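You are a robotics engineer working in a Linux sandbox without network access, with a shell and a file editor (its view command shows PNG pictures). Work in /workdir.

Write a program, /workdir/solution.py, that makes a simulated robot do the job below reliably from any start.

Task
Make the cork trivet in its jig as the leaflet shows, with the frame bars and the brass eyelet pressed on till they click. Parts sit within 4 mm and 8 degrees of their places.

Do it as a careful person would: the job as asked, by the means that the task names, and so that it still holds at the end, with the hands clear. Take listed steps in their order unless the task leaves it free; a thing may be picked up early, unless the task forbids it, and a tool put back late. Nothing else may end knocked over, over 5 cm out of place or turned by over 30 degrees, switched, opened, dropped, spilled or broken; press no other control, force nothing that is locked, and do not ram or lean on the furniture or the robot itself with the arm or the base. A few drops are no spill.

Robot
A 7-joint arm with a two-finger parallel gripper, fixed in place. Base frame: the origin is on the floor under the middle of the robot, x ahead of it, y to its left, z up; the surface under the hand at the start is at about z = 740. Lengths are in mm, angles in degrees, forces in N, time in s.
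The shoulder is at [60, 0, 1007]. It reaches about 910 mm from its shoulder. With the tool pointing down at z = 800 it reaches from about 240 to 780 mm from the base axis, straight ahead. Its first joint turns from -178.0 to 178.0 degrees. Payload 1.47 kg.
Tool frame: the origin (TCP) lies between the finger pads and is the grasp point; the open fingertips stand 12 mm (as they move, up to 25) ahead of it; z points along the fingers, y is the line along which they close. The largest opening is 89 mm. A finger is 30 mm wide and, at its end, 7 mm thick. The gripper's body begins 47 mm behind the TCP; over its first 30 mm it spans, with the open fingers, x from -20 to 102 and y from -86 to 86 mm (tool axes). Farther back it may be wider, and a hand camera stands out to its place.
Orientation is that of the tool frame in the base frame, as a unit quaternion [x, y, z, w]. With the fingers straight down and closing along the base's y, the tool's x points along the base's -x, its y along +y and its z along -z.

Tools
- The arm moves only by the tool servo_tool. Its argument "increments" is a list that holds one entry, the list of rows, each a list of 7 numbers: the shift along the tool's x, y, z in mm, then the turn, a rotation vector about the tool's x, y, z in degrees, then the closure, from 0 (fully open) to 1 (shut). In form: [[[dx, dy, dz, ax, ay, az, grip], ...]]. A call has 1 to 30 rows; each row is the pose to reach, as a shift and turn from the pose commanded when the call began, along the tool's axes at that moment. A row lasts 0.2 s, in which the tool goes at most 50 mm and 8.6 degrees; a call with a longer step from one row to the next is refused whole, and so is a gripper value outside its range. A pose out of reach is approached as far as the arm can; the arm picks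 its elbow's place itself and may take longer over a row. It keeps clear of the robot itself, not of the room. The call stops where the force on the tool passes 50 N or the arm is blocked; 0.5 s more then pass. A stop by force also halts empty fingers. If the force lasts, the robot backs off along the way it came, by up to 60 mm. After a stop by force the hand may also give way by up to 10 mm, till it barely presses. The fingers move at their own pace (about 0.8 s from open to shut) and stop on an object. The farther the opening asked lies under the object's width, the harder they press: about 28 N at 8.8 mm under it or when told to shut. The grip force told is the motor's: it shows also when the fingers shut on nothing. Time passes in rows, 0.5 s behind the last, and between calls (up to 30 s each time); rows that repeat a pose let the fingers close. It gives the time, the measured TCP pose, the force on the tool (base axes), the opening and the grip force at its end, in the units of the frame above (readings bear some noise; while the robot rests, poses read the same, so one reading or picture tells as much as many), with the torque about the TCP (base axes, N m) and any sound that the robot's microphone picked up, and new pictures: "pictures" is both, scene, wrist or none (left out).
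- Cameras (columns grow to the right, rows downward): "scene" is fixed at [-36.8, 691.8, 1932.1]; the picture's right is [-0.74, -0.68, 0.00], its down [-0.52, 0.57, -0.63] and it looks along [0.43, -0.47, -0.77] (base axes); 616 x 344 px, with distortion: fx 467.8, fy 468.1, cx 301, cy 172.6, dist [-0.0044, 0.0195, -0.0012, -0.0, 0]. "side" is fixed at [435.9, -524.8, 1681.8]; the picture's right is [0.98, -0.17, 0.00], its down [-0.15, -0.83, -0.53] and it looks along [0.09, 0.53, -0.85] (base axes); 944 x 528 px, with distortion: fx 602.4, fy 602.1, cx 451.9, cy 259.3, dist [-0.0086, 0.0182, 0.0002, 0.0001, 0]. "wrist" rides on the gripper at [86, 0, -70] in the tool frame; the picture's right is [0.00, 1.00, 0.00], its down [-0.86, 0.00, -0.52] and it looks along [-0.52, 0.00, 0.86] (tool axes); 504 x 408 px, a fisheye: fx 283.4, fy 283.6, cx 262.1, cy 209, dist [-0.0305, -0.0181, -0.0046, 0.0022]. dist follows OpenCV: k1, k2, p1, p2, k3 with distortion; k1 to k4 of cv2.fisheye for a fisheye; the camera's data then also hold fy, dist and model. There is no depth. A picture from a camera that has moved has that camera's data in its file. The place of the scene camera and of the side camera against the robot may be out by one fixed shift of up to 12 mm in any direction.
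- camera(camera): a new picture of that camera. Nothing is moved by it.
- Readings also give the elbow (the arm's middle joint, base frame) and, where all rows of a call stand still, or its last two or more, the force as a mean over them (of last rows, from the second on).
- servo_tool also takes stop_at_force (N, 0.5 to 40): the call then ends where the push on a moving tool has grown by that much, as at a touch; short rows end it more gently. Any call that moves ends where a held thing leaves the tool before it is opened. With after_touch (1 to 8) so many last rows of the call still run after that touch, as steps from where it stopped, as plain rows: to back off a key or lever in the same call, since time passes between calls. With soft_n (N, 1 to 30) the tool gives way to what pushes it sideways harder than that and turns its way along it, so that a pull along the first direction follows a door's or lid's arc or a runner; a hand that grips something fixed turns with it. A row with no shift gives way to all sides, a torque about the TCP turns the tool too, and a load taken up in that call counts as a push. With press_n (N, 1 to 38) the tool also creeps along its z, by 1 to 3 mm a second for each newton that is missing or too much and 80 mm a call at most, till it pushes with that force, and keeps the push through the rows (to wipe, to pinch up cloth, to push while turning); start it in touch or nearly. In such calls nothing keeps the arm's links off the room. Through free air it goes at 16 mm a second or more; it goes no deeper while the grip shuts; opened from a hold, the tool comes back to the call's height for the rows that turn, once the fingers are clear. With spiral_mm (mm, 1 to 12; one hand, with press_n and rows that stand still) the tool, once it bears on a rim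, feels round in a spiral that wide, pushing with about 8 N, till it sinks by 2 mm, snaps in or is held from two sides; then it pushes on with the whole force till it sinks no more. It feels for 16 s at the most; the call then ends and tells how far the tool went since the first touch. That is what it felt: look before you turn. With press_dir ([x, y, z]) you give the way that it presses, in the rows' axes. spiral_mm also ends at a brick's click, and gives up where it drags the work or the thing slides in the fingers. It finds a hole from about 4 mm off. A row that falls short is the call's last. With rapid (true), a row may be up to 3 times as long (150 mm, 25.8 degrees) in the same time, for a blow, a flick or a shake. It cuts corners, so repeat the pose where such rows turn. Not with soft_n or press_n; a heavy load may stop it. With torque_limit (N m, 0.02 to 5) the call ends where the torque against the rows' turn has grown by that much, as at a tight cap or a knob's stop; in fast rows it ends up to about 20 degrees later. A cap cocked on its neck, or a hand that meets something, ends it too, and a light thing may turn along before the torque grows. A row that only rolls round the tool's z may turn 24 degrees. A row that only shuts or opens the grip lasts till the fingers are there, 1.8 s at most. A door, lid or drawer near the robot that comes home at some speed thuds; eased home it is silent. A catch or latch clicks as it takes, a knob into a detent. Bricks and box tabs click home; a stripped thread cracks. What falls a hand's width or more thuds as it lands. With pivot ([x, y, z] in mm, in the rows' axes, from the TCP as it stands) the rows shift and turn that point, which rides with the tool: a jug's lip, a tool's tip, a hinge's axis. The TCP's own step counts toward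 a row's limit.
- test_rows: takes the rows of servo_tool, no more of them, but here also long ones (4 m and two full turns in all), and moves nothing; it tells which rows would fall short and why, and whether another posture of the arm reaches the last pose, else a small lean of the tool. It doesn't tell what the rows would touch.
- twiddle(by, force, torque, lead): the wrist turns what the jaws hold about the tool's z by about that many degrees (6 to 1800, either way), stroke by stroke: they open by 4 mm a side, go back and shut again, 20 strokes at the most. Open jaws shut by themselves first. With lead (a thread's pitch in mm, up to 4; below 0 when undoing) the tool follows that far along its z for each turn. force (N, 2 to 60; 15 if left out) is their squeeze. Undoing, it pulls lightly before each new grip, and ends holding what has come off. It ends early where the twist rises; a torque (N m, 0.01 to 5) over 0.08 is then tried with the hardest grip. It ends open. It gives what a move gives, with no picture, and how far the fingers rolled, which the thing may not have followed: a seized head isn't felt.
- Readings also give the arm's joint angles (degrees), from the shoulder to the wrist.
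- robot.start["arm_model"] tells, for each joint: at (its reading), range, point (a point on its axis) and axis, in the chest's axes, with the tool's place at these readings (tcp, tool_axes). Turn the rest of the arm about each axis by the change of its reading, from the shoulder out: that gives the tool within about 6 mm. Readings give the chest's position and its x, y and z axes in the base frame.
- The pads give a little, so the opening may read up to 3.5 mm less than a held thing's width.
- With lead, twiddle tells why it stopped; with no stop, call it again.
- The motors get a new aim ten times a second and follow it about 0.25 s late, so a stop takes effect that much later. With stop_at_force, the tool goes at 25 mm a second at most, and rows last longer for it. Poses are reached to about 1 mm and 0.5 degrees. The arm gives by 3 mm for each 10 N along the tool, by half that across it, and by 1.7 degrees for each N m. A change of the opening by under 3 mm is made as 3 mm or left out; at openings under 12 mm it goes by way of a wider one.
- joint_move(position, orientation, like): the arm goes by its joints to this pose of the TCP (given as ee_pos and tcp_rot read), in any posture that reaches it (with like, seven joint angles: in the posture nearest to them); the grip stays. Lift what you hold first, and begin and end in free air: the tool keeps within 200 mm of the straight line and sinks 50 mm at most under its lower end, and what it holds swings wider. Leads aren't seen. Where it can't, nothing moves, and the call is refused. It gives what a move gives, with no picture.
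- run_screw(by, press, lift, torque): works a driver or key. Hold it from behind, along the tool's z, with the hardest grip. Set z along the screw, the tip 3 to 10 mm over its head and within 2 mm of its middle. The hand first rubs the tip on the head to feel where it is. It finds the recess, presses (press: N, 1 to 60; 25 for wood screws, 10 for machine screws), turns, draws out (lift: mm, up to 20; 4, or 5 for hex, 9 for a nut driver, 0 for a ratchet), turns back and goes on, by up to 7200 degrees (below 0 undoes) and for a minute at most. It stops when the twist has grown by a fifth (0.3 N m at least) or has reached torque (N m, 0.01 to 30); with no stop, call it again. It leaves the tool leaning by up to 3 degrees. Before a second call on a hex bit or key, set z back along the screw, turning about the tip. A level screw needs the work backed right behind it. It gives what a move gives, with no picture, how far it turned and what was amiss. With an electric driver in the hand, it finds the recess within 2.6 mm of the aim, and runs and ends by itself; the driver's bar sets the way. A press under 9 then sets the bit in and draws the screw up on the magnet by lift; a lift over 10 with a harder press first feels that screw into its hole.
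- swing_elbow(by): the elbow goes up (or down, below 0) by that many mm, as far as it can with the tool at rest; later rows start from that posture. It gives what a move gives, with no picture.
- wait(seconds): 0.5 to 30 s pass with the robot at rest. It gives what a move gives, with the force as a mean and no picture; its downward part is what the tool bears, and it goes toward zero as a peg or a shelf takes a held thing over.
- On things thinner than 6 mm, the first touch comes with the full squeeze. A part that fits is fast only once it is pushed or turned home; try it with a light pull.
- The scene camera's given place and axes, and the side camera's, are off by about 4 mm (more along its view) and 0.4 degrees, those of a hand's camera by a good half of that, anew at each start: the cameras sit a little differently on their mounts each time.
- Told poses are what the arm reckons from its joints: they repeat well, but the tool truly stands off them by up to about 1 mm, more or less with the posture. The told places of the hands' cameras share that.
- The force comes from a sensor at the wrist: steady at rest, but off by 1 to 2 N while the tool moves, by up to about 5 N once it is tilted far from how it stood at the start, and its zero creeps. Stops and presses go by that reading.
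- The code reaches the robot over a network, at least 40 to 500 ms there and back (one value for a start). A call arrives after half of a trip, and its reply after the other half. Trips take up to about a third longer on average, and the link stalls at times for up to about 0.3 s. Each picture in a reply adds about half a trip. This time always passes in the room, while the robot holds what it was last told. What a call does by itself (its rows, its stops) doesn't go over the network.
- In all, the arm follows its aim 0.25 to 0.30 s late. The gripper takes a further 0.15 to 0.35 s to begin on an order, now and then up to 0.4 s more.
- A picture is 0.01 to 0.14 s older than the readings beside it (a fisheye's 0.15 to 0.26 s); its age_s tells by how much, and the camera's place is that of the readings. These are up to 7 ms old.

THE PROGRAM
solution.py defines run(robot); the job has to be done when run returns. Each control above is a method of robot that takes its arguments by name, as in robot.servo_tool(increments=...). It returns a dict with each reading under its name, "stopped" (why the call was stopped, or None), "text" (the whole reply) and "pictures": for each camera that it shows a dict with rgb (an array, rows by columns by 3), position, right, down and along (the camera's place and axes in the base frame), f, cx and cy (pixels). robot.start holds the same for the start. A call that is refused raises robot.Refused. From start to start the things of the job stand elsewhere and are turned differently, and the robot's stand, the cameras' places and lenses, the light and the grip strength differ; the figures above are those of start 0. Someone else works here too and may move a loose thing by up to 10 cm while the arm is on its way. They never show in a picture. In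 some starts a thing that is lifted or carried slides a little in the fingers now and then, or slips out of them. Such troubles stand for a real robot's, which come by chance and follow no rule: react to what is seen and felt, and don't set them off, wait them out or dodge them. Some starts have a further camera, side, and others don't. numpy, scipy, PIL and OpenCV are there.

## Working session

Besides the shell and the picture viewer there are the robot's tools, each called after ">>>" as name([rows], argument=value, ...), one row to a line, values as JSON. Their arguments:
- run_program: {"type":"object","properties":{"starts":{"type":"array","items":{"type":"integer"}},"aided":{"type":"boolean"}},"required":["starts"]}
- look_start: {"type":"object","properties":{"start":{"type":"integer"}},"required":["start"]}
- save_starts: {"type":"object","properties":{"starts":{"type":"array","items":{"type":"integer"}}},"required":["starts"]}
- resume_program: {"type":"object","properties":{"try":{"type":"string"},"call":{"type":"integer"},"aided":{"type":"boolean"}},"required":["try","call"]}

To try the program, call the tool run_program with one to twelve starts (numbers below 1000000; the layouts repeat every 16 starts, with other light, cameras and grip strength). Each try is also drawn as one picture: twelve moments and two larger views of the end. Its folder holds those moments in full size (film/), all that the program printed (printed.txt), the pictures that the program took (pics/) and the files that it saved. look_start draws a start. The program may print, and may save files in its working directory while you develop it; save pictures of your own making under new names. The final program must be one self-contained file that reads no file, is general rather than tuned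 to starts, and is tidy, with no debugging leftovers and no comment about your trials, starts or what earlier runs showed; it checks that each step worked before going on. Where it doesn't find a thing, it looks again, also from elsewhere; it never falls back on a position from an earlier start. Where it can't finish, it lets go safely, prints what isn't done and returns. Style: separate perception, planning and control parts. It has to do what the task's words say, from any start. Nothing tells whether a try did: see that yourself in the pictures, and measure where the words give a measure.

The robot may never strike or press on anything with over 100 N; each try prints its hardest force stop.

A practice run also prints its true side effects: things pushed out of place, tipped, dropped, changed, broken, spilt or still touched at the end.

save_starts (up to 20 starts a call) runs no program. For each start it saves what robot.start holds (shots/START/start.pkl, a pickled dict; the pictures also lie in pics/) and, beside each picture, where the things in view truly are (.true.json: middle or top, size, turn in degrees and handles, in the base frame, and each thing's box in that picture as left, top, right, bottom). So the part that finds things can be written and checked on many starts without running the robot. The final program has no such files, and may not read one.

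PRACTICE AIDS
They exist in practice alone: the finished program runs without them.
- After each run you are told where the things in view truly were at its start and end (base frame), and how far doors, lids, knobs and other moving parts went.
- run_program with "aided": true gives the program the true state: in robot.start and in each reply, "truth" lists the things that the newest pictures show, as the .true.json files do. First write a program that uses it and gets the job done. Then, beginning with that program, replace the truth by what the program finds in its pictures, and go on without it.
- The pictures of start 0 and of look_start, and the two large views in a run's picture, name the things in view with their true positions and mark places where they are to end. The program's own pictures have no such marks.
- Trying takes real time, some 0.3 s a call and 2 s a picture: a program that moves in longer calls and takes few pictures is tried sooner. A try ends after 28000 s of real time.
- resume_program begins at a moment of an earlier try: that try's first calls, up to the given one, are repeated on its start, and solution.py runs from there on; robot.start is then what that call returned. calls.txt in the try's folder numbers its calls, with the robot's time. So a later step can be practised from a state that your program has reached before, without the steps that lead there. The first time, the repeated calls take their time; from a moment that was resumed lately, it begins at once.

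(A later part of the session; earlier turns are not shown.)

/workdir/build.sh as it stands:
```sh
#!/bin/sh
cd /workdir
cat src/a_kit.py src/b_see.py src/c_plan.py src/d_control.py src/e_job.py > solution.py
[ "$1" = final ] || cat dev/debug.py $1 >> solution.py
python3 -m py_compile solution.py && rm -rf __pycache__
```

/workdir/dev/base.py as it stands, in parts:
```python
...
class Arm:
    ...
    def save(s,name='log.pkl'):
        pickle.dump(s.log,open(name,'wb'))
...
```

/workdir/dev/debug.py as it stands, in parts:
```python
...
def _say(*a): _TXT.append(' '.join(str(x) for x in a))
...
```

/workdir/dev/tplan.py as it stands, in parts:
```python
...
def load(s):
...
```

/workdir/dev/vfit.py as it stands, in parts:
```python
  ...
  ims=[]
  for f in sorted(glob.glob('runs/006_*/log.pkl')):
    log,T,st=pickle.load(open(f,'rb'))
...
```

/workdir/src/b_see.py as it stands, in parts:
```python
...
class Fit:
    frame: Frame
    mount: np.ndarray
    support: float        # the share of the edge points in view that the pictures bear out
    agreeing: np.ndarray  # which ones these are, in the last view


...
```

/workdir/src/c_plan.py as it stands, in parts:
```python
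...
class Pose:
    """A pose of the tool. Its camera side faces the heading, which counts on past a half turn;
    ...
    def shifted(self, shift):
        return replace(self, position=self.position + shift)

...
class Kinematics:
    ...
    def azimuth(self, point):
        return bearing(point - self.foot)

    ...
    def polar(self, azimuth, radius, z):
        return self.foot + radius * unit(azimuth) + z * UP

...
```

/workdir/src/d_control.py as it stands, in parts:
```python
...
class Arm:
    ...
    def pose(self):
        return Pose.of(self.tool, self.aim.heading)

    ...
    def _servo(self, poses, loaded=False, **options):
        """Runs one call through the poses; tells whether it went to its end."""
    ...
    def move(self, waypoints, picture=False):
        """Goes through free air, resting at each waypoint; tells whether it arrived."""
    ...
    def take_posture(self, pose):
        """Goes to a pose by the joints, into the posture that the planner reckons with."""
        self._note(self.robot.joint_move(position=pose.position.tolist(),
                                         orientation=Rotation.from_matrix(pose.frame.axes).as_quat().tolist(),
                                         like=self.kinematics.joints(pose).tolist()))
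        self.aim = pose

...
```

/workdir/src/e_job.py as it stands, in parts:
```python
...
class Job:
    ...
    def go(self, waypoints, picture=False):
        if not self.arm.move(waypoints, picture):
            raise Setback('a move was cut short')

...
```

```bash
cd /workdir; cut -c1-230 runs/007_start2/log.txt | sed 's/[ ]\+/ /g; s/, /,/g'
```

```text
 1 t 1.7 find_the_work<prepare [451.3,80.4,1100.4] [179.9,-0.1,-0.0] F [-0.4,0.0,-0.1] g 88.9 J [-56,-32,95,-138] 
 2 t 5.3 take_posture<find_the_work<prepare [452.1,79.3,1099.5] [11.6,-0.2,-0.1] F [-0.3,0.2,0.0] g 88.9 J [0,0,84,0] 
 3 t 7.8 travel<look_from<look_down [616.9,56.8,1049.5] [6.0,30.9,-0.1] F [0.2,0.2,-0.3] g 88.9 J [-2,0,33,0] PIC 
 4 t 12.3 travel<look_from<look_down [502.3,-343.5,1049.6] [-37.7,31.2,-0.2] F [0.3,0.1,0.0] g 88.9 J [-23,-4,33,3] PIC 
 5 t 16.2 travel<look_from<look_down [619.7,-17.6,1049.9] [-1.7,30.7,-0.2] F [0.1,0.2,-0.2] g 88.9 J [-5,-1,33,1] PIC 
 6 t 20.0 travel<look_from<look_down [522.7,315.4,1050.1] [34.2,30.7,-0.2] F [0.4,0.2,-0.2] g 88.9 J [13,2,33,-1] PIC 
 7 t 22.9 travel<look_from<look_down [468.7,134.7,1050.4] [18.3,19.9,0.1] F [0.2,0.0,0.1] g 88.9 J [4,3,51,-2] PIC 
 8 t 26.3 travel<look_from<look_down [459.2,-159.6,1049.9] [-21.6,20.0,0.1] F [0.5,0.4,0.0] g 88.9 J [-13,-8,51,6] PIC 
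 9 t 30.8 travel<look_from<calibrate [564.1,-11.0,889.9] [-0.1,0.2,-0.1] F [-0.2,-0.2,0.2] g 88.9 J [-6,1,52,-2] PIC 
 10 t 33.1 travel<look_from<calibrate [624.2,52.3,830.0] [-0.1,0.2,-0.1] F [-0.5,-0.2,0.1] g 88.9 J [-3,2,49,4] PIC 
 11 t 37.1 travel<look_from<calibrate [570.2,-11.7,820.4] [90.0,-0.0,-0.2] F [-0.2,-0.1,-0.1] g 88.9 J [11,-5,43,-88] PIC 
 12 t 40.9 travel<look_from<calibrate [604.4,-12.0,836.1] [-7.1,0.1,0.2] F [-0.4,0.0,-0.3] g 88.9 J [-4,2,48,4] 
 13 t 44.7 travel<look_from<calibrate [634.4,-11.7,850.2] [-89.8,-0.1,0.1] F [-0.5,-0.2,0.1] g 88.9 J [-18,10,53,82] PIC 
 14 t 48.7 travel<look_from<calibrate [624.5,-75.6,810.0] [0.0,-0.0,-0.2] F [-0.1,-0.3,0.2] g 88.9 J [-2,2,47,-8] PIC 
 FIT measure_board<calibrate d [6.13,1.1,0.0] [0.0,0.0,1.43] sup 0.98 at [635.4,-17.9,740.0] -88.6 [0.06,-0.28,2.41,0.23,0.03,0.05]
 15 t 50.7 travel<calibrate<prepare [637.7,-106.7,817.6] [-0.1,0.0,-0.2] F [-0.4,-0.4,0.2] g 88.9 J [-3,2,50,-12] 
 16 t 52.1 touch_height<calibrate<prepare [637.6,-106.6,786.5] [-0.1,0.0,-0.2] F [-0.3,0.0,0.1] g 88.9 J [-3,2,46,-12] 
 17 t 54.2 shut<touch_height<calibrate [637.5,-106.6,786.6] [-0.1,0.0,-0.2] F [-0.4,-0.1,-0.1] g 0.0 J [-3,2,46,-12] 
 18 t 55.9 feel_down<touch_height<calibrate [637.6,-106.9,773.3] [-0.1,0.0,-0.2] F [-0.7,-0.1,0.5] g 0.0 J [-3,2,44,-12] stopped in row 3: the force on the tool changed by as much as was asked; the commanded pose now
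 FIT measure_board<calibrate d [0.0,-0.0,0.0] [0.0,0.0,0.01] sup 0.98 at [635.4,-17.9,740.0] -88.6 [0.02,-0.03,-0.06,-0.01,-0.01,0.01]
 PARTS [('long',462,377,24),('long',596,109,172),('short',728,233,164),('short',472,-1,56),('plain',758,-325,88),('red',748,-233,104),('red',688,-319,92),('plain',622,-237,92),('plain',486,-1
 19 t 62.6 travel<look_from<look_closely [595.4,108.8,826.7] [-7.8,-0.0,0.0] F [-0.3,0.0,0.4] g 60.4 J [0,0,46,19] PIC 
 FIT measure_part<look_closely long d [0.15,1.15,0.0] [0.0,0.0,0.91] sup 0.98 at [595.3,107.5,748.0] 172.9 
 20 t 63.9 travel<pick<take [594.8,107.7,826.7] [-7.1,-0.0,0.0] F [-0.4,-0.5,-0.1] g 36.5 J [0,0,46,19] 
 21 t 65.0 pick<take<fill [595.4,107.7,802.6] [-7.1,-0.0,0.0] F [-0.1,-0.4,-0.2] g 36.5 J [0,0,43,19] 
 22 t 66.1 settle<pick<take [595.4,107.7,802.8] [-7.1,-0.0,0.0] F [-0.1,-0.4,-0.2] g 36.5 J [0,0,43,19] 
 23 t 67.2 settle<pick<take [594.9,107.0,803.7] [-7.1,-0.0,0.0] F [-0.3,-0.5,-0.2] g 36.5 J [0,0,43,19] 
 24 t 68.4 settle<pick<take [595.5,107.9,802.7] [-7.1,-0.0,0.0] F [-0.2,-0.3,0.0] g 36.5 J [0,0,43,19] 
 25 t 69.5 settle<pick<take [595.4,107.9,802.8] [-7.1,-0.0,0.0] F [0.0,-0.1,0.1] g 36.5 J [0,0,43,19] 
 26 t 71.4 feel_down<pick<take [595.5,107.7,772.6] [-7.1,-0.0,0.0] F [-0.6,-0.2,0.0] g 36.5 J [0,0,40,19] 
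 27 t 73.0 shut<pick<take [595.1,106.7,773.1] [-7.1,0.1,0.0] F [-0.5,-0.1,-0.1] g 17.9 J [0,0,39,19] 
 28 t 77.4 travel<look_from<line_up [699.4,-16.0,817.2] [-88.4,-0.1,0.1] F [-0.1,-0.1,-0.6] g 17.9 J [-16,13,57,80] PIC 
 FIT measure_part<measure_held long d [-0.81,0.47,0.27] [0.0,0.17,-0.26] sup 0.86 at [699.0,-16.6,792.9] 91.4 
 FIT measure_board<line_up d [-0.23,0.42,0.0] [0.0,0.0,0.02] sup 0.95 at [635.9,-17.7,740.0] -88.5 
 29 t 78.6 insert<fill [700.5,-15.0,797.2] [-88.4,-0.1,0.1] F [-0.2,-0.2,-0.4] g 17.9 J [-15,13,55,80] 
 30 t 79.8 settle<insert<fill [700.1,-16.1,796.9] [-88.4,-0.1,0.1] F [-0.3,-0.1,-0.5] g 17.9 J [-15,13,55,80] 
 31 t 80.9 settle<insert<fill [699.7,-14.8,797.7] [-87.7,-0.4,-0.4] F [-0.1,-0.1,-0.8] g 17.9 J [-15,13,56,79] 
 32 t 82.0 settle<insert<fill [699.9,-15.5,797.3] [-88.5,0.0,0.2] F [-0.4,-0.2,-0.6] g 17.9 J [-15,13,55,80] 
 33 t 83.1 settle<insert<fill [700.0,-15.4,797.4] [-88.5,-0.1,0.2] F [-0.5,-0.3,-0.6] g 17.9 J [-15,13,55,80] 
 34 t 84.3 feel_down<insert<fill [700.3,-15.2,785.9] [-88.5,-0.1,0.2] F [-0.2,-0.2,-0.3] g 17.9 J [-15,14,54,80] 
 35 t 86.0 open_to<insert<fill [700.4,-15.2,786.1] [-88.5,-0.1,0.2] F [0.0,-0.1,0.0] g 27.0 J [-15,14,54,80] 
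 36 t 87.1 make_fast<fill [700.6,-15.1,806.7] [-88.5,-0.1,0.2] F [-0.2,0.0,0.2] g 27.0 J [-16,13,56,80] 
 37 t 88.2 make_fast<fill [699.5,-15.9,805.1] [-88.5,-0.1,0.1] F [-0.2,-0.3,0.0] g 0.0 J [-15,13,56,80] 
 38 t 89.4 touch_height<make_fast<fill [699.7,-15.9,802.8] [-88.5,-0.1,0.1] F [-0.2,-0.4,-0.2] g 0.0 J [-15,13,56,80] 
 39 t 91.0 feel_down<touch_height<make_fast [700.0,-15.8,790.6] [-88.5,-0.1,0.1] F [-0.7,-0.3,0.9] g 0.0 J [-15,14,54,80] stopped in row 2: the force on the tool changed by as much as was asked; the commanded pose no
 40 t 92.1 press<make_fast<fill [700.5,-15.8,790.8] [-88.5,-0.1,0.2] F [-2.5,0.2,5.8] g 0.0 J [-15,14,54,80] 
 41 t 93.2 press<make_fast<fill [700.5,-15.7,790.7] [-88.5,-0.1,0.2] F [-4.9,0.0,10.4] g 0.0 J [-15,14,54,80] 
 42 t 94.4 press<make_fast<fill [700.4,-15.8,790.6] [-88.5,-0.2,0.5] F [-3.9,0.5,12.2] g 0.0 J [-15,14,54,80] 
 43 t 95.5 press<make_fast<fill [700.4,-15.8,790.6] [-88.5,-0.2,0.5] F [-5.7,0.4,15.3] g 0.0 J [-15,14,54,80] 
 44 t 96.6 press<make_fast<fill [700.0,-16.0,789.4] [-88.5,-0.1,0.6] F [-6.3,-0.1,17.9] g 0.0 J [-15,14,53,80] snap 
 45 t 102.0 travel<look_from<look_closely [461.4,377.0,826.5] [24.0,0.1,-0.1] F [-0.3,-0.4,0.0] g 60.8 J [12,-7,47,24] PIC 
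 FIT measure_part<look_closely long d [0.54,-0.5,0.0] [0.0,0.0,0.88] sup 1.0 at [462.3,376.4,748.0] 24.9 
 46 t 103.2 travel<pick<take [462.5,376.4,826.6] [25.1,0.1,-0.1] F [-0.7,-0.3,-0.1] g 36.9 J [12,-7,47,23] 
 47 t 104.3 pick<take<fill [462.0,376.4,802.6] [25.0,0.1,-0.1] F [-0.5,0.2,-0.2] g 36.9 J [11,-8,44,23] 
 48 t 105.5 settle<pick<take [462.1,376.5,802.8] [25.0,0.1,-0.1] F [-0.5,0.0,-0.2] g 36.9 J [11,-8,44,23] 
 49 t 106.6 settle<pick<take [462.6,376.0,803.8] [25.0,-0.1,0.2] F [-0.5,-0.2,-0.1] g 36.9 J [12,-7,44,23] 
 50 t 107.7 settle<pick<take [462.6,376.1,802.9] [25.0,-0.2,0.3] F [-0.2,-0.4,-0.5] g 36.9 J [12,-7,44,23] 
 51 t 108.8 settle<pick<take [461.6,376.6,803.1] [24.4,0.1,-0.1] F [-0.7,-0.4,-0.3] g 36.9 J [11,-8,44,24] 
 52 t 110.8 feel_down<pick<take [462.0,376.8,772.6] [24.5,0.1,-0.1] F [-0.7,-0.4,-0.1] g 36.9 J [10,-9,40,24] 
 53 t 112.5 shut<pick<take [462.1,376.5,772.3] [24.5,0.1,-0.1] F [-0.5,-0.3,-0.1] g 17.9 J [10,-9,40,24] 
 54 t 117.9 travel<look_from<line_up [572.3,-18.9,817.0] [-88.4,-0.2,-0.1] F [-0.5,-0.3,-0.6] g 17.9 J [-16,9,43,80] PIC 
 FIT measure_part<measure_held long d [-0.28,-0.29,1.04] [-0.0,-0.09,-0.16] sup 0.92 at [572.0,-18.6,793.5] -88.5 
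 FIT measure_board<line_up d [-0.71,0.43,0.0] [0.0,0.0,-0.23] sup 0.91 at [636.3,-16.9,740.0] -88.8 
 55 t 119.2 insert<fill [572.4,-18.7,795.4] [-88.4,-0.2,-0.1] F [-0.6,-0.9,-0.4] g 17.9 J [-16,10,40,79] 
 56 t 120.3 settle<insert<fill [572.9,-18.4,797.3] [-88.9,0.0,0.3] F [-0.2,-0.5,-0.4] g 17.9 J [-16,10,40,80] 
 57 t 121.5 settle<insert<fill [573.0,-18.4,797.0] [-88.9,-0.2,-0.1] F [-0.6,-0.8,-0.2] g 17.9 J [-16,10,40,80] 
 58 t 122.6 settle<insert<fill [572.9,-18.2,796.8] [-88.4,0.2,-0.4] F [-0.5,-0.3,-0.6] g 17.9 J [-16,9,40,80] 
 59 t 123.8 settle<insert<fill [572.7,-18.2,796.9] [-88.4,0.0,0.3] F [-0.4,-0.5,0.0] g 17.9 J [-16,10,40,80] 
 60 t 124.9 feel_down<insert<fill [572.8,-18.5,794.6] [-88.4,0.1,0.2] F [-0.3,-0.5,-0.1] g 17.9 J [-16,10,39,80] stopped in row 2: the force on the tool changed by as much as was asked; the commanded pose n
 61 t 128.0 feel_round<insert<fill [571.6,-18.4,785.0] [-88.9,-0.1,0.6] F [-1.1,-0.4,0.4] g 17.9 J [-16,11,37,79] stopped in row 3: it sank and bears again,or is held from two sides; the commanded pose is n
 [13.1,24.0,-15.5,119.2,10.6,37.4,79.3] | elbow: [223.8,23.8,1254.0] | joints allow a turn about the tool's z of: [130.0,-300.0] | the tool went since the first touch: [-1.3,0.1,-9.3] | chest position: [-0.1,0.1,
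 62 t 129.6 open_to<insert<fill [571.6,-18.4,785.0] [-88.9,-0.1,0.6] F [-0.4,-0.4,-0.4] g 27.0 J [-16,11,37,79] 
 63 t 130.7 make_fast<fill [571.5,-18.9,805.4] [-88.9,-0.1,0.6] F [-0.2,-0.2,0.0] g 27.0 J [-16,10,40,80] 
 64 t 131.8 make_fast<fill [573.3,-18.5,805.5] [-88.9,-0.0,0.0] F [-0.2,-0.5,-0.4] g 0.0 J [-16,9,41,80] 
 65 t 133.0 touch_height<make_fast<fill [573.4,-18.2,803.3] [-88.9,-0.0,-0.2] F [-0.4,-0.5,-0.2] g 0.0 J [-16,9,41,80] 
 66 t 134.5 feel_down<touch_height<make_fast [573.8,-18.5,790.5] [-88.9,-0.0,-0.2] F [0.0,-0.1,0.1] g 0.0 J [-16,10,39,80] stopped in row 2: the force on the tool changed by as much as was asked; the commanded pose no
 67 t 135.7 press<make_fast<fill [573.9,-18.6,790.4] [-88.9,-0.0,0.0] F [-3.4,-0.1,7.1] g 0.0 J [-16,10,39,80] 
 68 t 136.8 press<make_fast<fill [573.9,-18.6,790.3] [-88.9,0.0,0.2] F [-4.5,-0.6,10.7] g 0.0 J [-16,10,39,80] 
 69 t 137.9 press<make_fast<fill [573.2,-18.7,789.5] [-88.9,0.0,0.2] F [-4.2,-0.5,13.8] g 0.0 J [-16,10,39,80] snap 
 70 t 141.3 travel<look_from<look_closely [524.0,-9.8,827.1] [-19.8,0.3,0.3] F [-0.4,-0.3,-0.1] g 60.0 J [-8,3,40,17] 
 71 t 144.8 travel<look_from<look_closely [471.9,-1.5,826.7] [55.9,0.1,-0.2] F [0.1,-0.1,0.0] g 60.0 J [-2,0,37,-56] PIC 
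 FIT measure_part<look_closely short d [-0.06,0.82,0.0] [0.0,0.0,-0.14] sup 1.0 at [470.9,-1.0,748.0] 55.9 
 72 t 146.1 travel<pick<take [470.8,-1.0,826.8] [55.9,0.1,-0.2] F [0.1,-0.2,-0.1] g 36.1 J [-2,0,37,-56] 
 73 t 147.2 pick<take<fill [471.0,-0.5,803.1] [55.9,0.1,-0.2] F [0.2,-0.2,0.0] g 36.1 J [-2,0,33,-56] 
 74 t 148.3 settle<pick<take [471.6,-1.9,803.4] [55.9,0.2,0.3] F [-0.2,0.0,0.1] g 36.1 J [-2,1,34,-57] 
 75 t 149.5 settle<pick<take [470.3,-0.9,802.0] [55.4,-0.3,-0.4] F [-0.1,-0.4,-0.3] g 36.1 J [-2,0,33,-55] 
 76 t 150.6 settle<pick<take [471.1,-0.9,803.3] [55.9,0.2,0.3] F [-0.3,0.1,-0.1] g 36.1 J [-2,1,34,-57] 
 77 t 151.7 settle<pick<take [471.1,-0.7,803.3] [55.9,0.2,0.3] F [-0.3,0.1,0.0] g 36.1 J [-2,1,34,-57] 
 78 t 153.6 feel_down<pick<take [470.8,-0.4,772.2] [55.9,0.1,-0.1] F [-0.2,-0.3,0.3] g 36.1 J [-2,1,28,-57] 
 79 t 155.3 shut<pick<take [470.8,-0.4,773.3] [55.9,0.1,-0.1] F [-0.1,-0.1,0.1] g 17.9 J [-2,1,28,-57] 
 80 t 158.9 travel<look_from<line_up [635.6,46.6,816.9] [1.1,0.3,0.2] F [-0.2,-0.1,-0.3] g 17.9 J [-6,5,48,0] PIC 
 FIT measure_part<measure_held short d [0.18,-0.28,-0.21] [-0.0,-0.13,-0.12] sup 0.75 at [635.5,46.4,792.5] 1.0 
 FIT measure_board<line_up d [0.71,-0.26,0.0] [0.0,0.0,-0.06] sup 0.83 at [636.0,-17.6,740.0] -88.8 
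 81 t 160.2 insert<fill [634.8,46.7,799.5] [1.3,0.0,0.2] F [-0.2,-0.1,-0.5] g 17.9 J [-6,5,46,0] 
 82 t 161.3 settle<insert<fill [635.9,46.1,799.8] [1.1,-0.2,-0.3] F [0.0,-0.1,-0.5] g 17.9 J [-6,4,47,1] 
 83 t 162.4 settle<insert<fill [634.9,46.5,800.6] [1.3,0.0,0.2] F [0.2,-0.1,-0.4] g 17.9 J [-6,5,46,0] 
 84 t 163.8 feel_down<insert<fill [635.1,46.4,786.1] [1.3,0.0,0.2] F [0.4,-0.2,-0.5] g 17.9 J [-6,5,45,0] 
 85 t 165.3 open_to<insert<fill [635.1,46.3,786.2] [1.3,0.0,0.2] F [0.4,-0.2,-0.2] g 27.0 J [-6,5,45,0] 
 86 t 166.4 make_fast<fill [634.4,46.4,806.0] [1.3,0.1,0.2] F [0.0,0.0,-0.1] g 27.0 J [-6,5,47,0] 
 87 t 168.1 make_fast<fill [635.0,46.0,804.8] [1.3,0.0,0.2] F [0.1,-0.4,-0.2] g 0.0 J [-6,5,47,0] 
 88 t 169.2 touch_height<make_fast<fill [635.2,45.8,803.9] [1.3,0.0,0.2] F [0.0,-0.2,0.0] g 0.0 J [-6,5,47,0] 
 89 t 170.9 feel_down<touch_height<make_fast [635.5,45.9,790.7] [1.3,0.0,0.2] F [-0.2,-0.1,0.7] g 0.0 J [-6,5,45,0] stopped in row 2: the force on the tool changed by as much as was asked; the commanded pose now lies 
 90 t 172.0 press<make_fast<fill [636.0,46.0,790.7] [1.3,0.1,0.2] F [-2.5,-0.1,6.4] g 0.0 J [-6,5,45,0] 
 91 t 173.1 press<make_fast<fill [635.9,46.0,790.5] [1.1,0.2,0.2] F [-3.9,-0.1,11.0] g 0.0 J [-6,5,45,0] 
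 92 t 174.3 press<make_fast<fill [635.7,46.0,789.5] [1.1,0.2,0.2] F [-2.9,-0.6,12.3] g 0.0 J [-6,5,45,0] snap 
 93 t 177.6 travel<look_from<look_closely [727.9,232.3,826.6] [-15.9,-0.1,-0.1] F [-0.1,0.2,-0.3] g 60.0 J [-6,6,73,33] PIC 
 FIT measure_part<look_closely short d [-0.6,0.8,0.0] [0.0,0.0,-1.02] sup 1.0 at [728.0,231.7,748.0] 163.0 
 94 t 179.4 travel<pick<take [728.2,231.4,827.0] [-16.9,-0.1,-0.1] F [-0.2,0.0,-0.2] g 36.1 J [-6,6,73,34] 
 95 t 180.6 pick<take<fill [728.5,231.2,801.8] [-16.9,-0.1,-0.1] F [0.0,-0.3,-0.1] g 36.1 J [-6,6,70,34] 
 96 t 181.7 settle<pick<take [727.6,231.6,803.9] [-17.4,0.0,0.5] F [-0.6,0.3,-0.1] g 36.1 J [-6,6,69,34] 
 97 t 182.8 settle<pick<take [728.7,231.2,803.2] [-16.9,-0.1,-0.1] F [-0.2,0.1,-0.1] g 36.1 J [-6,6,70,34] 
 98 t 183.9 settle<pick<take [728.3,232.9,803.3] [-16.9,-0.1,-0.1] F [0.1,0.1,0.1] g 36.1 J [-6,6,70,34] 
 99 t 185.0 settle<pick<take [727.2,231.5,802.6] [-16.9,0.4,-0.2] F [0.3,-0.2,-0.2] g 36.1 J [-6,6,69,34] 
100 t 186.9 feel_down<pick<take [727.5,231.0,772.7] [-16.9,0.4,-0.2] F [-0.1,0.0,-0.2] g 36.1 J [-6,6,65,34] 
101 t 188.7 shut<pick<take [727.3,231.2,773.7] [-16.9,0.4,-0.2] F [0.0,0.0,0.1] g 17.9 J [-6,6,66,34] 
102 t 192.9 travel<look_from<line_up [637.4,-81.9,817.0] [0.9,0.2,0.2] F [-0.2,0.2,-0.1] g 17.9 J [-7,5,49,-12] PIC 
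 FIT measure_part<measure_held short d [-0.95,0.19,-0.06] [0.0,0.43,-0.08] sup 0.68 at [638.7,-82.0,792.3] -179.2 
 FIT measure_board<line_up d [-0.31,-0.04,0.0] [0.0,0.0,0.2] sup 0.75 at [636.0,-17.3,740.0] -88.6 
103 t 194.2 insert<fill [637.1,-81.3,800.2] [1.4,-0.6,0.0] F [-0.2,0.0,-0.4] g 17.9 J [-6,5,48,-12] 
104 t 195.3 settle<insert<fill [636.0,-80.6,800.2] [1.4,-0.6,0.0] F [0.1,0.0,-0.2] g 17.9 J [-6,5,48,-12] 
105 t 196.4 settle<insert<fill [637.0,-81.4,800.2] [1.4,0.2,0.2] F [0.0,0.0,-0.4] g 17.9 J [-6,5,47,-13] 
106 t 197.6 settle<insert<fill [636.2,-80.9,800.0] [1.4,-0.5,0.0] F [0.2,0.2,-0.5] g 17.9 J [-6,5,48,-12] 
107 t 198.7 settle<insert<fill [636.1,-80.8,800.0] [1.4,-0.5,0.0] F [0.2,0.0,-0.5] g 17.9 J [-6,5,48,-12] 
108 t 199.8 feel_down<insert<fill [636.1,-80.9,797.7] [1.4,-0.5,0.0] F [-0.1,0.1,0.1] g 17.9 J [-6,5,47,-12] stopped in row 2: the force on the tool changed by as much as was asked; the commanded pose now l
109 t 218.2 feel_round<insert<fill [637.8,-81.7,785.0] [3.3,-0.1,0.0] F [3.2,-3.2,2.9] g 17.9 J [-6,4,46,-14] 
 ean force: [-0.93,-1.88,7.0] | torque: [0.06,0.1,-0.59] | finger_gap: 17.9 | grip_force: 28.5 | joint angles: [-3.2,34.8,-5.5,100.0,4.4,45.5,-14.2] | elbow: [270.0,-17.1,1218.0] | joints allow a turn about the to
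110 t 219.9 open_to<insert<fill [636.7,-79.6,784.5] [4.8,0.2,-0.0] F [0.3,-1.0,3.1] g 27.4 J [-5,4,45,-15] 
111 t 221.0 make_fast<fill [635.6,-78.4,803.3] [6.0,-0.2,-0.2] F [0.0,0.2,0.0] g 27.4 J [-5,4,48,-16] 
 !!! SETBACK a move was cut short
112 t 222.6 [635.8,-78.8,831.1] [5.8,-0.2,-0.2] F [-0.2,0.1,0.0] g 27.4 J [-5,3,51,-16] PIC 
```

```bash
cd /workdir; cat > dev/ov.py <<'E'
# usage: ov.py run scale cols n1 n2 ...   (pictures of calls with their fits overlaid; 'held' = all in-hand pictures)
import sys,pickle,cv2,numpy as np,glob
from PIL import Image
run=glob.glob('/workdir/runs/'+sys.argv[1]+'*')[0]
LOG,FITS,st=pickle.load(open(run+'/log.pkl','rb')); s=float(sys.argv[2]); cols=int(sys.argv[3])
ns=[]
for a in sys.argv[4:]:
    ns+=[int(a)] if a.isdigit() else sorted({f['n'] for f in FITS if a in f['who'] or a==f['kind']})
R={n:r for n,t,r in LOG}; ims=[]
for n in ns:
    im=cv2.resize(R[n]['pictures']['wrist']['rgb'],None,fx=s,fy=s,interpolation=cv2.INTER_CUBIC)
    im=(255*(im/255)**.65).astype(np.uint8)
    for f in FITS:
        if f['n']==n:
            for p,a in zip(f['px'],f['agree']):
                q=(p+.5)*s-.5; cv2.circle(im,(int(round(q[0])),int(round(q[1]))),1,(0,255,255) if a else (255,0,255),-1)
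    cv2.putText(im,str(n),(5,22),0,.8,(255,255,0),2); ims.append(im)
while len(ims)%cols: ims.append(ims[0]*0)
Image.fromarray(np.vstack([np.hstack(ims[i:i+cols]) for i in range(0,len(ims),cols)])).save('/workdir/v.png')
E
python3 dev/ov.py 007 2 2 held; python3 - <<'E'
import pickle,numpy as np
LOG,F,st=pickle.load(open('/workdir/runs/007_start2/log.pkl','rb'))
for n,t,r in LOG:
    if n in range(20,27) or n in range(28,35) or n in range(54,60) or n in range(72,79): print(n,r['joint angles'],r['ee_pos'])
print(LOG[108][2]['text'])
E
```

```text
20 [11.0, 24.1, 0.5, 109.4, -0.2, 46.4, 18.7] [594.8, 107.7, 826.7]
21 [11.0, 26.7, 0.4, 109.9, -0.3, 43.3, 18.7] [595.4, 107.7, 802.6]
22 [11.0, 26.7, 0.4, 110.0, -0.3, 43.3, 18.7] [595.4, 107.7, 802.8]
23 [10.9, 26.5, 0.4, 110.1, -0.3, 43.4, 18.6] [594.9, 107.0, 803.7]
24 [11.0, 26.7, 0.4, 109.9, -0.3, 43.3, 18.7] [595.5, 107.9, 802.7]
25 [11.0, 26.7, 0.4, 110.0, -0.3, 43.3, 18.7] [595.4, 107.9, 802.8]
26 [11.0, 30.1, 0.4, 110.4, -0.3, 39.5, 18.7] [595.5, 107.7, 772.6]
28 [9.9, 43.2, -15.6, 81.3, 12.8, 57.1, 79.7] [699.4, -16.0, 817.2]
29 [9.8, 45.1, -15.2, 81.5, 13.3, 55.0, 79.5] [700.5, -15.0, 797.2]
30 [9.7, 45.0, -15.2, 81.8, 13.3, 54.9, 79.5] [700.1, -16.1, 796.9]
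31 [9.5, 45.2, -15.0, 81.1, 13.3, 55.8, 79.0] [699.7, -14.8, 797.7]
32 [9.9, 44.8, -15.3, 82.1, 13.3, 54.7, 79.8] [699.9, -15.5, 797.3]
33 [9.9, 44.8, -15.3, 82.0, 13.3, 54.7, 79.8] [700.0, -15.4, 797.4]
34 [9.8, 45.9, -15.1, 82.1, 13.5, 53.5, 79.6] [700.3, -15.2, 785.9]
54 [13.5, 20.7, -16.4, 117.6, 8.8, 42.9, 80.1] [572.3, -18.9, 817.0]
55 [13.1, 23.2, -15.8, 118.1, 10.0, 40.0, 79.2] [572.4, -18.7, 795.4]
56 [13.5, 22.9, -16.0, 118.4, 9.7, 39.6, 80.1] [572.9, -18.4, 797.3]
57 [13.2, 23.1, -15.9, 117.9, 10.0, 40.3, 79.8] [573.0, -18.4, 797.0]
58 [13.5, 23.3, -16.0, 117.7, 9.3, 40.5, 79.9] [572.9, -18.2, 796.8]
59 [13.4, 22.9, -15.9, 118.5, 9.7, 39.5, 79.6] [572.7, -18.2, 796.9]
72 [2.2, 2.2, -2.4, 140.3, 0.2, 37.2, -56.2] [470.8, -1.0, 826.8]
73 [2.2, 5.7, -2.3, 141.1, 0.5, 33.0, -56.3] [471.0, -0.5, 803.1]
74 [2.0, 5.9, -2.3, 140.6, 1.0, 33.6, -57.0] [471.6, -1.9, 803.4]
75 [2.4, 5.8, -2.4, 141.0, -0.3, 33.1, -55.1] [470.3, -0.9, 802.0]
76 [2.0, 5.8, -2.2, 140.7, 1.0, 33.7, -56.9] [471.1, -0.9, 803.3]
77 [2.1, 5.8, -2.2, 140.6, 0.9, 33.7, -56.8] [471.1, -0.7, 803.3]
78 [2.1, 10.6, -2.1, 141.6, 0.9, 27.7, -56.7] [470.8, -0.4, 772.2]
time_s: 218.2
ee_pos: [637.8, -81.7, 785.0]
tcp_rot: [1.0, 0.029, -0.001, 0.0]
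force: [3.2, -3.2, 2.9]
mean force: [-0.93, -1.88, 7.0]
torque: [0.06, 0.1, -0.59]
finger_gap: 17.9
grip_force: 28.5
joint angles: [-3.2, 34.8, -5.5, 100.0, 4.4, 45.5, -14.2]
elbow: [270.0, -17.1, 1218.0]
joints allow a turn about the tool's z of: [220.0, -190.0]
the tool went since the first touch: [1.0, -0.4, 0.1]
chest position: [-0.1, -0.0, 1007.1]
chest axes: [[1.0, 0.0, 0.0], [0.0, 1.0, 0.0001], [0.0, -0.0001, 1.0]]
```

View /workdir/v.png

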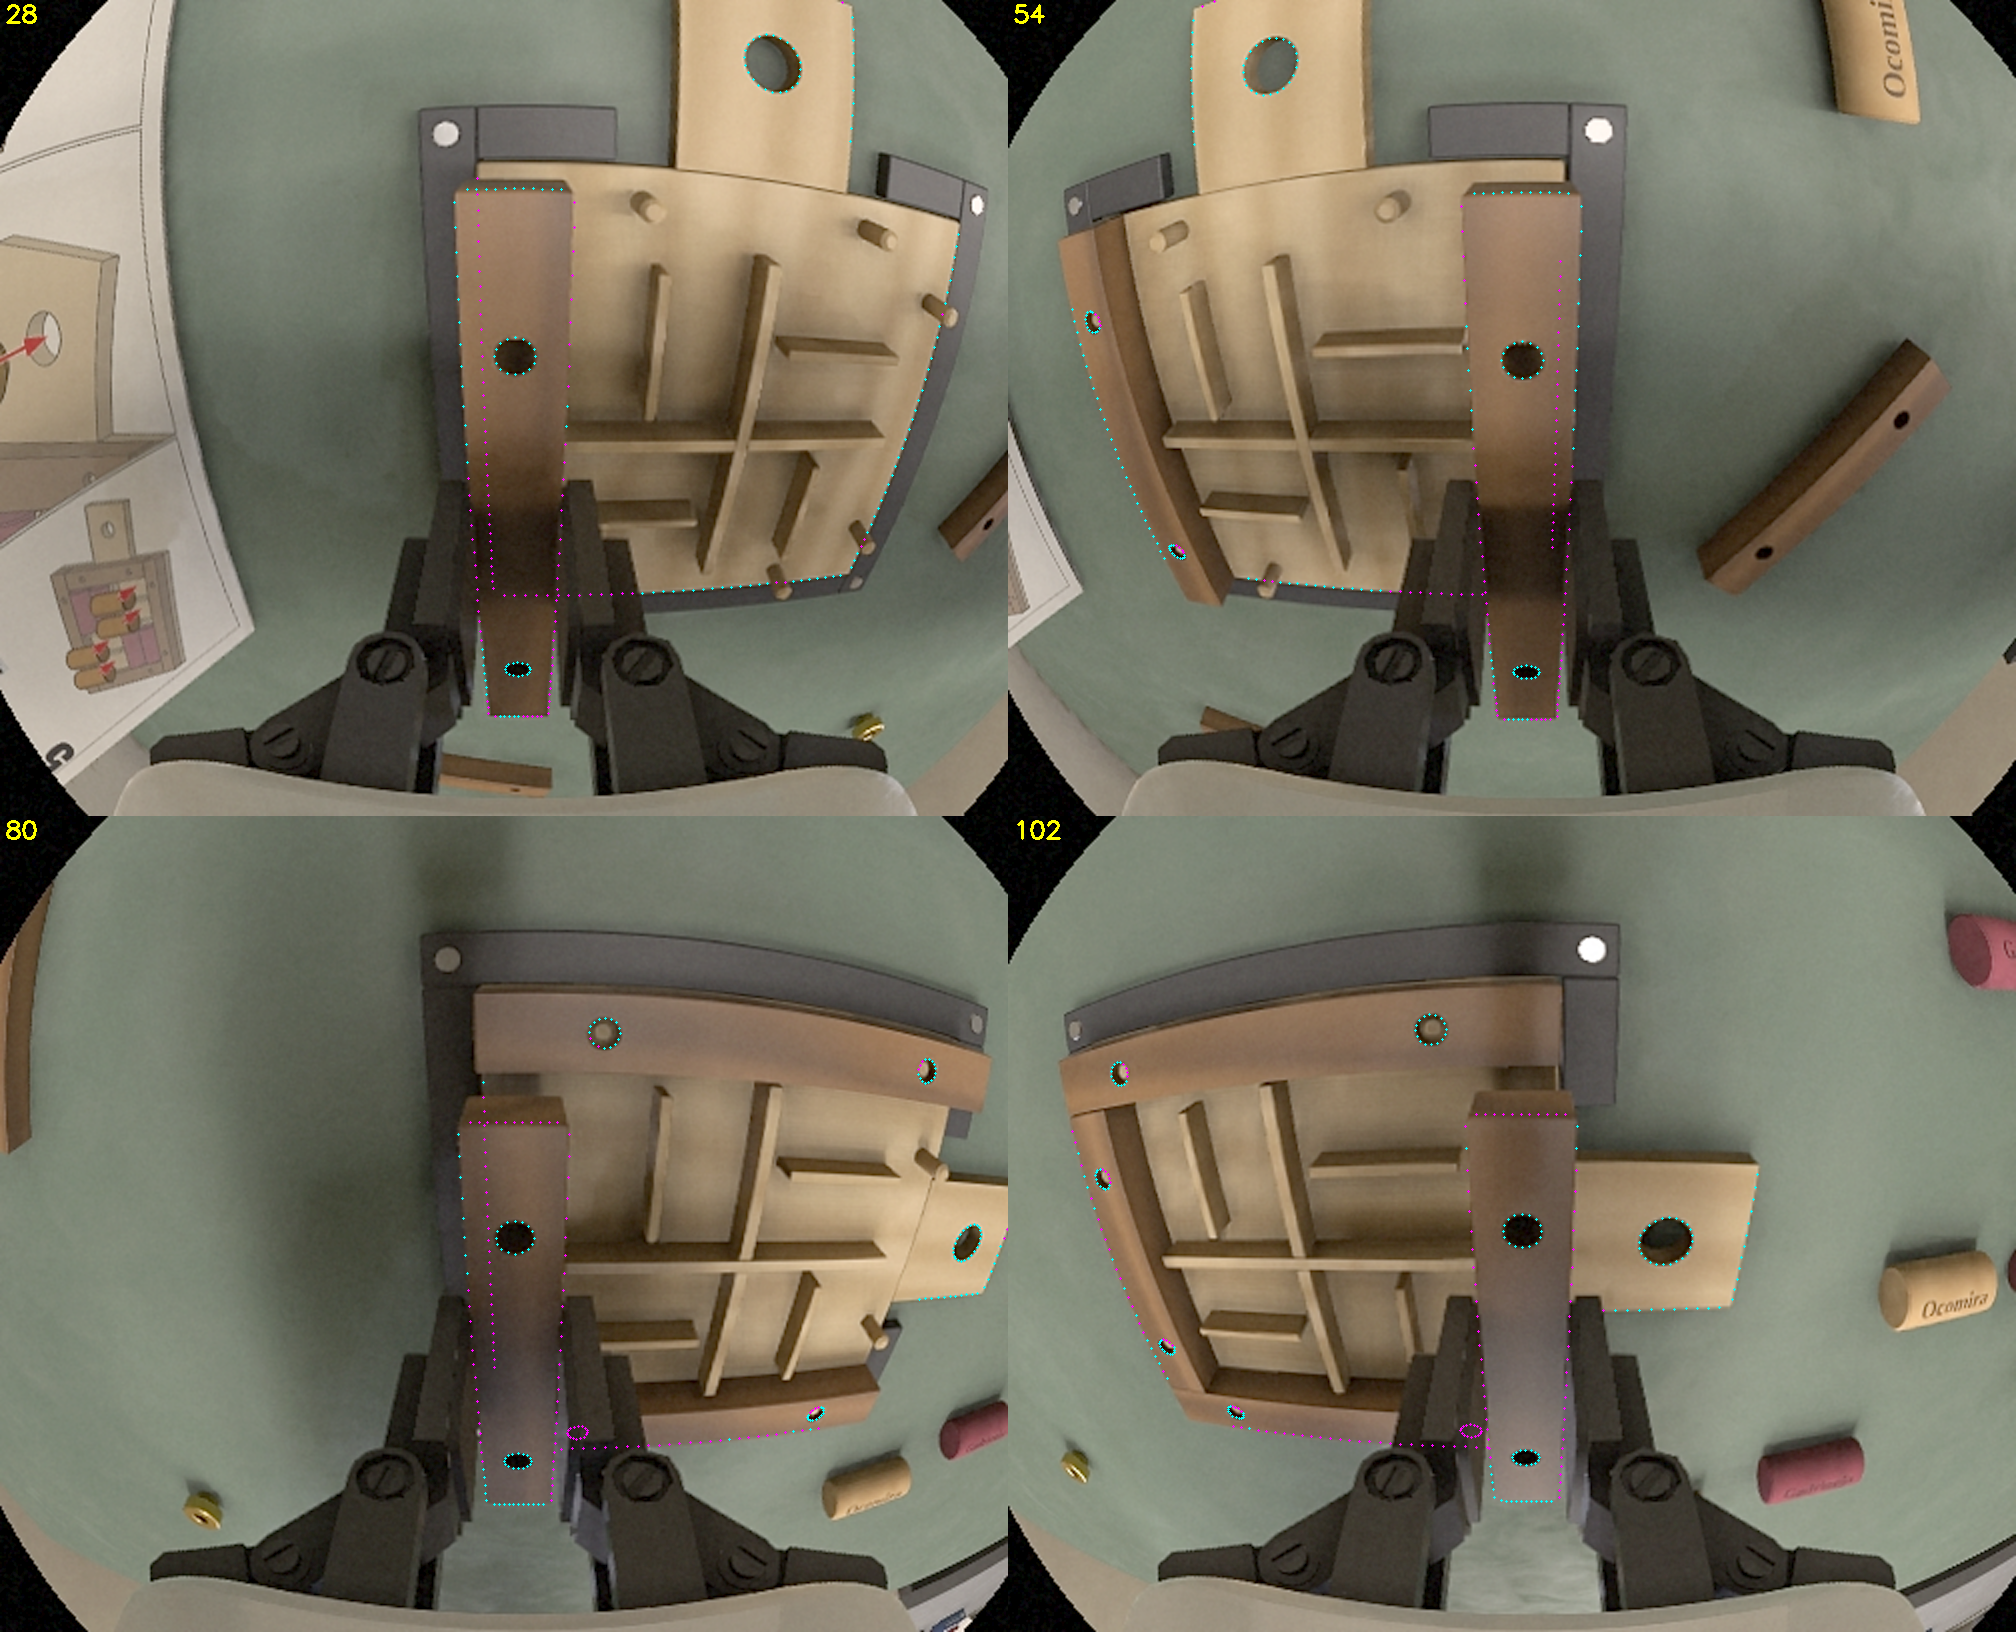

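```bash
cd /workdir; cat > dev/exp1.py <<'E'
def _run0(robot):
    job=Job(robot); arm=job.arm; K=job.kinematics
    az=K.azimuth(arm.aim.position); ready=K.polar(az,400,1100)
    job.go([replace(arm.aim,position=ready)]); arm.take_posture(Pose(ready,az))
    P=Pose(np.array([600.,-10,850]),0.); arm.move([P])
    def rep(tag): _say('##',tag,(arm.aim.position-P.position).round(2).tolist(),(arm.pose.position-P.position).round(2).tolist(),(arm.pose.angles-P.angles).round(2).tolist())
    for ax in (1,0):
        for k in [0,1,2,3,4,5,6,7,8,7,6,5,4,3,2,1,0,-1,-2]:
            d=np.zeros(3); d[ax]=.25*k; arm._servo([P.shifted(d)]*2); rep('step')
    for d in ([0,0,20],[0,0,20],[5,5,20],[-5,-5,20],[5,-5,20],[-5,5,20],[0,0,20],[5,5,20],[-5,-5,20]):
        arm.move([P.shifted(np.array(d,float))]); arm.move([P]); rep(str(d))
        arm.robot.wait(seconds=2); arm._servo([P]*2); rep('   again')
E
./build.sh dev/exp1.py
```

```text
(no output)
```

>>> run_program(starts=[2])

```text
start 2: the program ran to its end; ended at 106 s after 77 calls; force stops 0; side effects: none; picture: runs/008_start2/film.png
truly, at the start (base frame, mm): red stained cork middle [517.0, -214.0, 752.0], turned -83.0 degrees; red stained cork middle [621.0, -316.0, 752.0], turned -108.0 degrees; red stained cork middle [688.0, -319.0, 752.0], turned -83.0 degrees; red stained cork middle [748.0, -234.0, 752.0], turned -75.0 degrees; plain cork middle [563.0, -382.0, 752.0], turned -83.0 degrees; plain cork middle [486.0, -142.0, 752.0], turned -80.0 degrees; plain cork middle [621.0, -236.0, 752.0], turned -83.0 degrees; plain cork middle [757.0, -327.0, 752.0], turned -92.0 degrees; long frame bar middle [596.0, 108.0, 748.0], turned -7.0 degrees; short frame bar middle [728.0, 232.0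, 748.0], turned 73.0 degrees; long frame bar middle [462.0, 377.0, 748.0], turned 25.0 degrees; short frame bar middle [471.0, -1.0, 748.0], turned -34.0 degrees; brass eyelet middle [453.0, 225.0, 748.0], turned 80.0 degrees; trivet board middle [636.0, -46.0, 751.0], turned -88.0 degrees
truly, at the end (base frame, mm): red stained cork middle [517.0, -214.0, 752.0], turned -83.0 degrees; red stained cork middle [621.0, -316.0, 752.0], turned -108.0 degrees; red stained cork middle [688.0, -319.0, 752.0], turned -83.0 degrees; red stained cork middle [748.0, -234.0, 752.0], turned -75.0 degrees; plain cork middle [563.0, -382.0, 752.0], turned -83.0 degrees; plain cork middle [486.0, -142.0, 752.0], turned -80.0 degrees; plain cork middle [621.0, -236.0, 752.0], turned -83.0 degrees; plain cork middle [757.0, -327.0, 752.0], turned -92.0 degrees; long frame bar middle [596.0, 108.0, 748.0], turned -7.0 degrees; short frame bar middle [728.0, 232.0, 748.0], turned 73.0 degrees; long frame bar middle [462.0, 377.0, 748.0], turned 25.0 degrees; short frame bar middle [471.0, -1.0, 748.0], turned -34.0 degrees; brass eyelet middle [453.0, 225.0, 748.0], turned 80.0 degrees; trivet board middle [636.0, -46.0, 751.0], turned -88.0 degrees; trivet leaflet middle [899.0, -117.0, 873.0], turned -94.0 degrees
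```

```bash
cd /workdir; grep '##' $(ls -d runs/* | tail -1)/log.txt | sed 's/, /,/g'
```

```text
## step [0.0,0.0,0.0] [0.3,0.1,-0.2] [0.11,-0.0,0.0]
## step [0.0,0.25,0.0] [0.3,0.1,-0.2] [0.11,-0.0,0.0]
## step [0.0,0.5,0.0] [0.3,0.0,-0.2] [0.11,-0.0,0.0]
## step [0.0,0.75,0.0] [0.3,0.0,-0.2] [0.11,-0.0,0.0]
## step [0.0,1.0,0.0] [0.0,1.3,-0.1] [0.11,-0.0,0.0]
## step [0.0,1.25,0.0] [0.0,1.2,-0.1] [0.11,-0.0,0.0]
## step [0.0,1.5,0.0] [0.0,1.2,-0.1] [0.11,-0.0,0.0]
## step [0.0,1.75,0.0] [0.0,1.2,-0.1] [0.11,-0.0,0.0]
## step [0.0,2.0,0.0] [0.1,1.2,-0.1] [0.11,-0.0,0.0]
## step [0.0,1.75,0.0] [0.1,1.2,-0.1] [0.11,-0.0,0.0]
## step [0.0,1.5,0.0] [0.1,1.2,-0.1] [0.11,-0.0,0.0]
## step [0.0,1.25,0.0] [0.1,1.2,-0.1] [0.11,-0.0,0.0]
## step [0.0,1.0,0.0] [0.1,1.2,-0.1] [0.11,-0.0,0.0]
## step [0.0,0.75,0.0] [0.1,1.2,-0.1] [0.11,-0.0,0.0]
## step [0.0,0.5,0.0] [0.1,1.2,-0.1] [0.11,-0.0,0.0]
## step [0.0,0.25,0.0] [-0.6,0.1,0.0] [0.11,-0.0,0.0]
## step [0.0,0.0,0.0] [-0.6,0.1,-0.1] [0.11,-0.0,0.0]
## step [0.0,-0.25,0.0] [0.3,0.1,-0.2] [0.11,-0.0,0.0]
## step [0.0,-0.5,0.0] [0.3,0.1,-0.1] [0.11,-0.0,0.0]
## step [0.0,0.0,0.0] [0.3,0.1,-0.1] [0.11,-0.0,0.0]
## step [0.25,0.0,0.0] [0.3,0.1,-0.1] [0.11,-0.0,0.0]
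## step [0.5,0.0,0.0] [0.3,0.1,-0.1] [0.11,-0.0,0.0]
## step [0.75,0.0,0.0] [0.3,0.1,-0.1] [0.11,-0.0,0.0]
## step [1.0,0.0,0.0] [0.3,0.1,-0.1] [0.11,-0.0,0.0]
## step [1.25,0.0,0.0] [0.3,0.1,-0.1] [0.11,-0.0,0.0]
## step [1.5,0.0,0.0] [1.6,0.2,-0.4] [0.11,-0.0,0.0]
## step [1.75,0.0,0.0] [1.6,0.2,-0.3] [0.11,-0.0,0.0]
## step [2.0,0.0,0.0] [1.6,0.2,-0.3] [0.11,-0.0,0.0]
## step [1.75,0.0,0.0] [1.5,0.2,-0.3] [0.11,-0.0,0.0]
## step [1.5,0.0,0.0] [1.6,0.2,-0.3] [0.11,-0.0,0.0]
## step [1.25,0.0,0.0] [1.6,0.2,-0.3] [0.11,-0.0,0.0]
## step [1.0,0.0,0.0] [0.8,0.7,-0.2] [0.11,-0.0,0.0]
## step [0.75,0.0,0.0] [0.8,0.7,-0.3] [0.11,-0.0,0.0]
## step [0.5,0.0,0.0] [0.4,-0.1,-0.1] [0.11,-0.0,0.0]
## step [0.25,0.0,0.0] [0.3,-0.1,-0.2] [0.11,-0.0,0.0]
## step [0.0,0.0,0.0] [0.4,-0.1,-0.2] [0.11,-0.0,0.0]
## step [-0.25,0.0,0.0] [0.4,-0.1,-0.1] [0.11,-0.0,0.0]
## step [-0.5,0.0,0.0] [-0.6,0.4,0.0] [0.11,-0.0,0.0]
## [0,0,20] [0.0,0.0,0.0] [0.1,0.6,-0.3] [0.11,-0.11,0.0]
##    again [0.0,0.0,0.0] [0.3,0.6,0.0] [0.11,-0.0,0.0]
## [0,0,20] [0.0,0.0,0.0] [0.1,-0.3,-0.1] [0.0,-0.11,0.0]
##    again [0.0,0.0,0.0] [0.1,-0.2,0.1] [0.11,-0.0,0.0]
## [5,5,20] [0.0,0.0,0.0] [-0.2,0.0,-0.2] [0.0,-0.11,0.0]
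##    again [0.0,0.0,0.0] [-0.1,0.1,0.0] [0.11,-0.0,0.0]
## [-5,-5,20] [0.0,0.0,0.0] [-0.2,-0.1,-0.8] [0.11,-0.11,0.0]
##    again [0.0,0.0,0.0] [0.0,-0.1,-0.4] [0.11,-0.0,0.0]
## [5,-5,20] [0.0,0.0,0.0] [-0.2,0.5,0.0] [0.11,-0.11,0.0]
##    again [0.0,0.0,0.0] [-0.2,0.2,0.1] [0.11,-0.0,0.0]
## [-5,5,20] [0.0,0.0,0.0] [-0.1,0.1,-0.2] [0.0,-0.11,0.0]
##    again [0.0,0.0,0.0] [-0.1,0.2,0.0] [0.11,-0.0,0.0]
## [0,0,20] [0.0,0.0,0.0] [0.1,0.1,0.2] [0.11,-0.11,0.0]
##    again [0.0,0.0,0.0] [0.1,0.0,0.2] [0.11,-0.0,0.0]
## [5,5,20] [0.0,0.0,0.0] [-0.3,0.3,0.3] [0.11,-0.0,0.0]
##    again [0.0,0.0,0.0] [-0.3,0.3,0.4] [0.11,-0.0,0.0]
## [-5,-5,20] [0.0,0.0,0.0] [0.2,0.1,-0.2] [0.11,-0.11,0.0]
##    again [0.0,0.0,0.0] [0.2,0.1,0.0] [0.11,-0.0,0.0]
```

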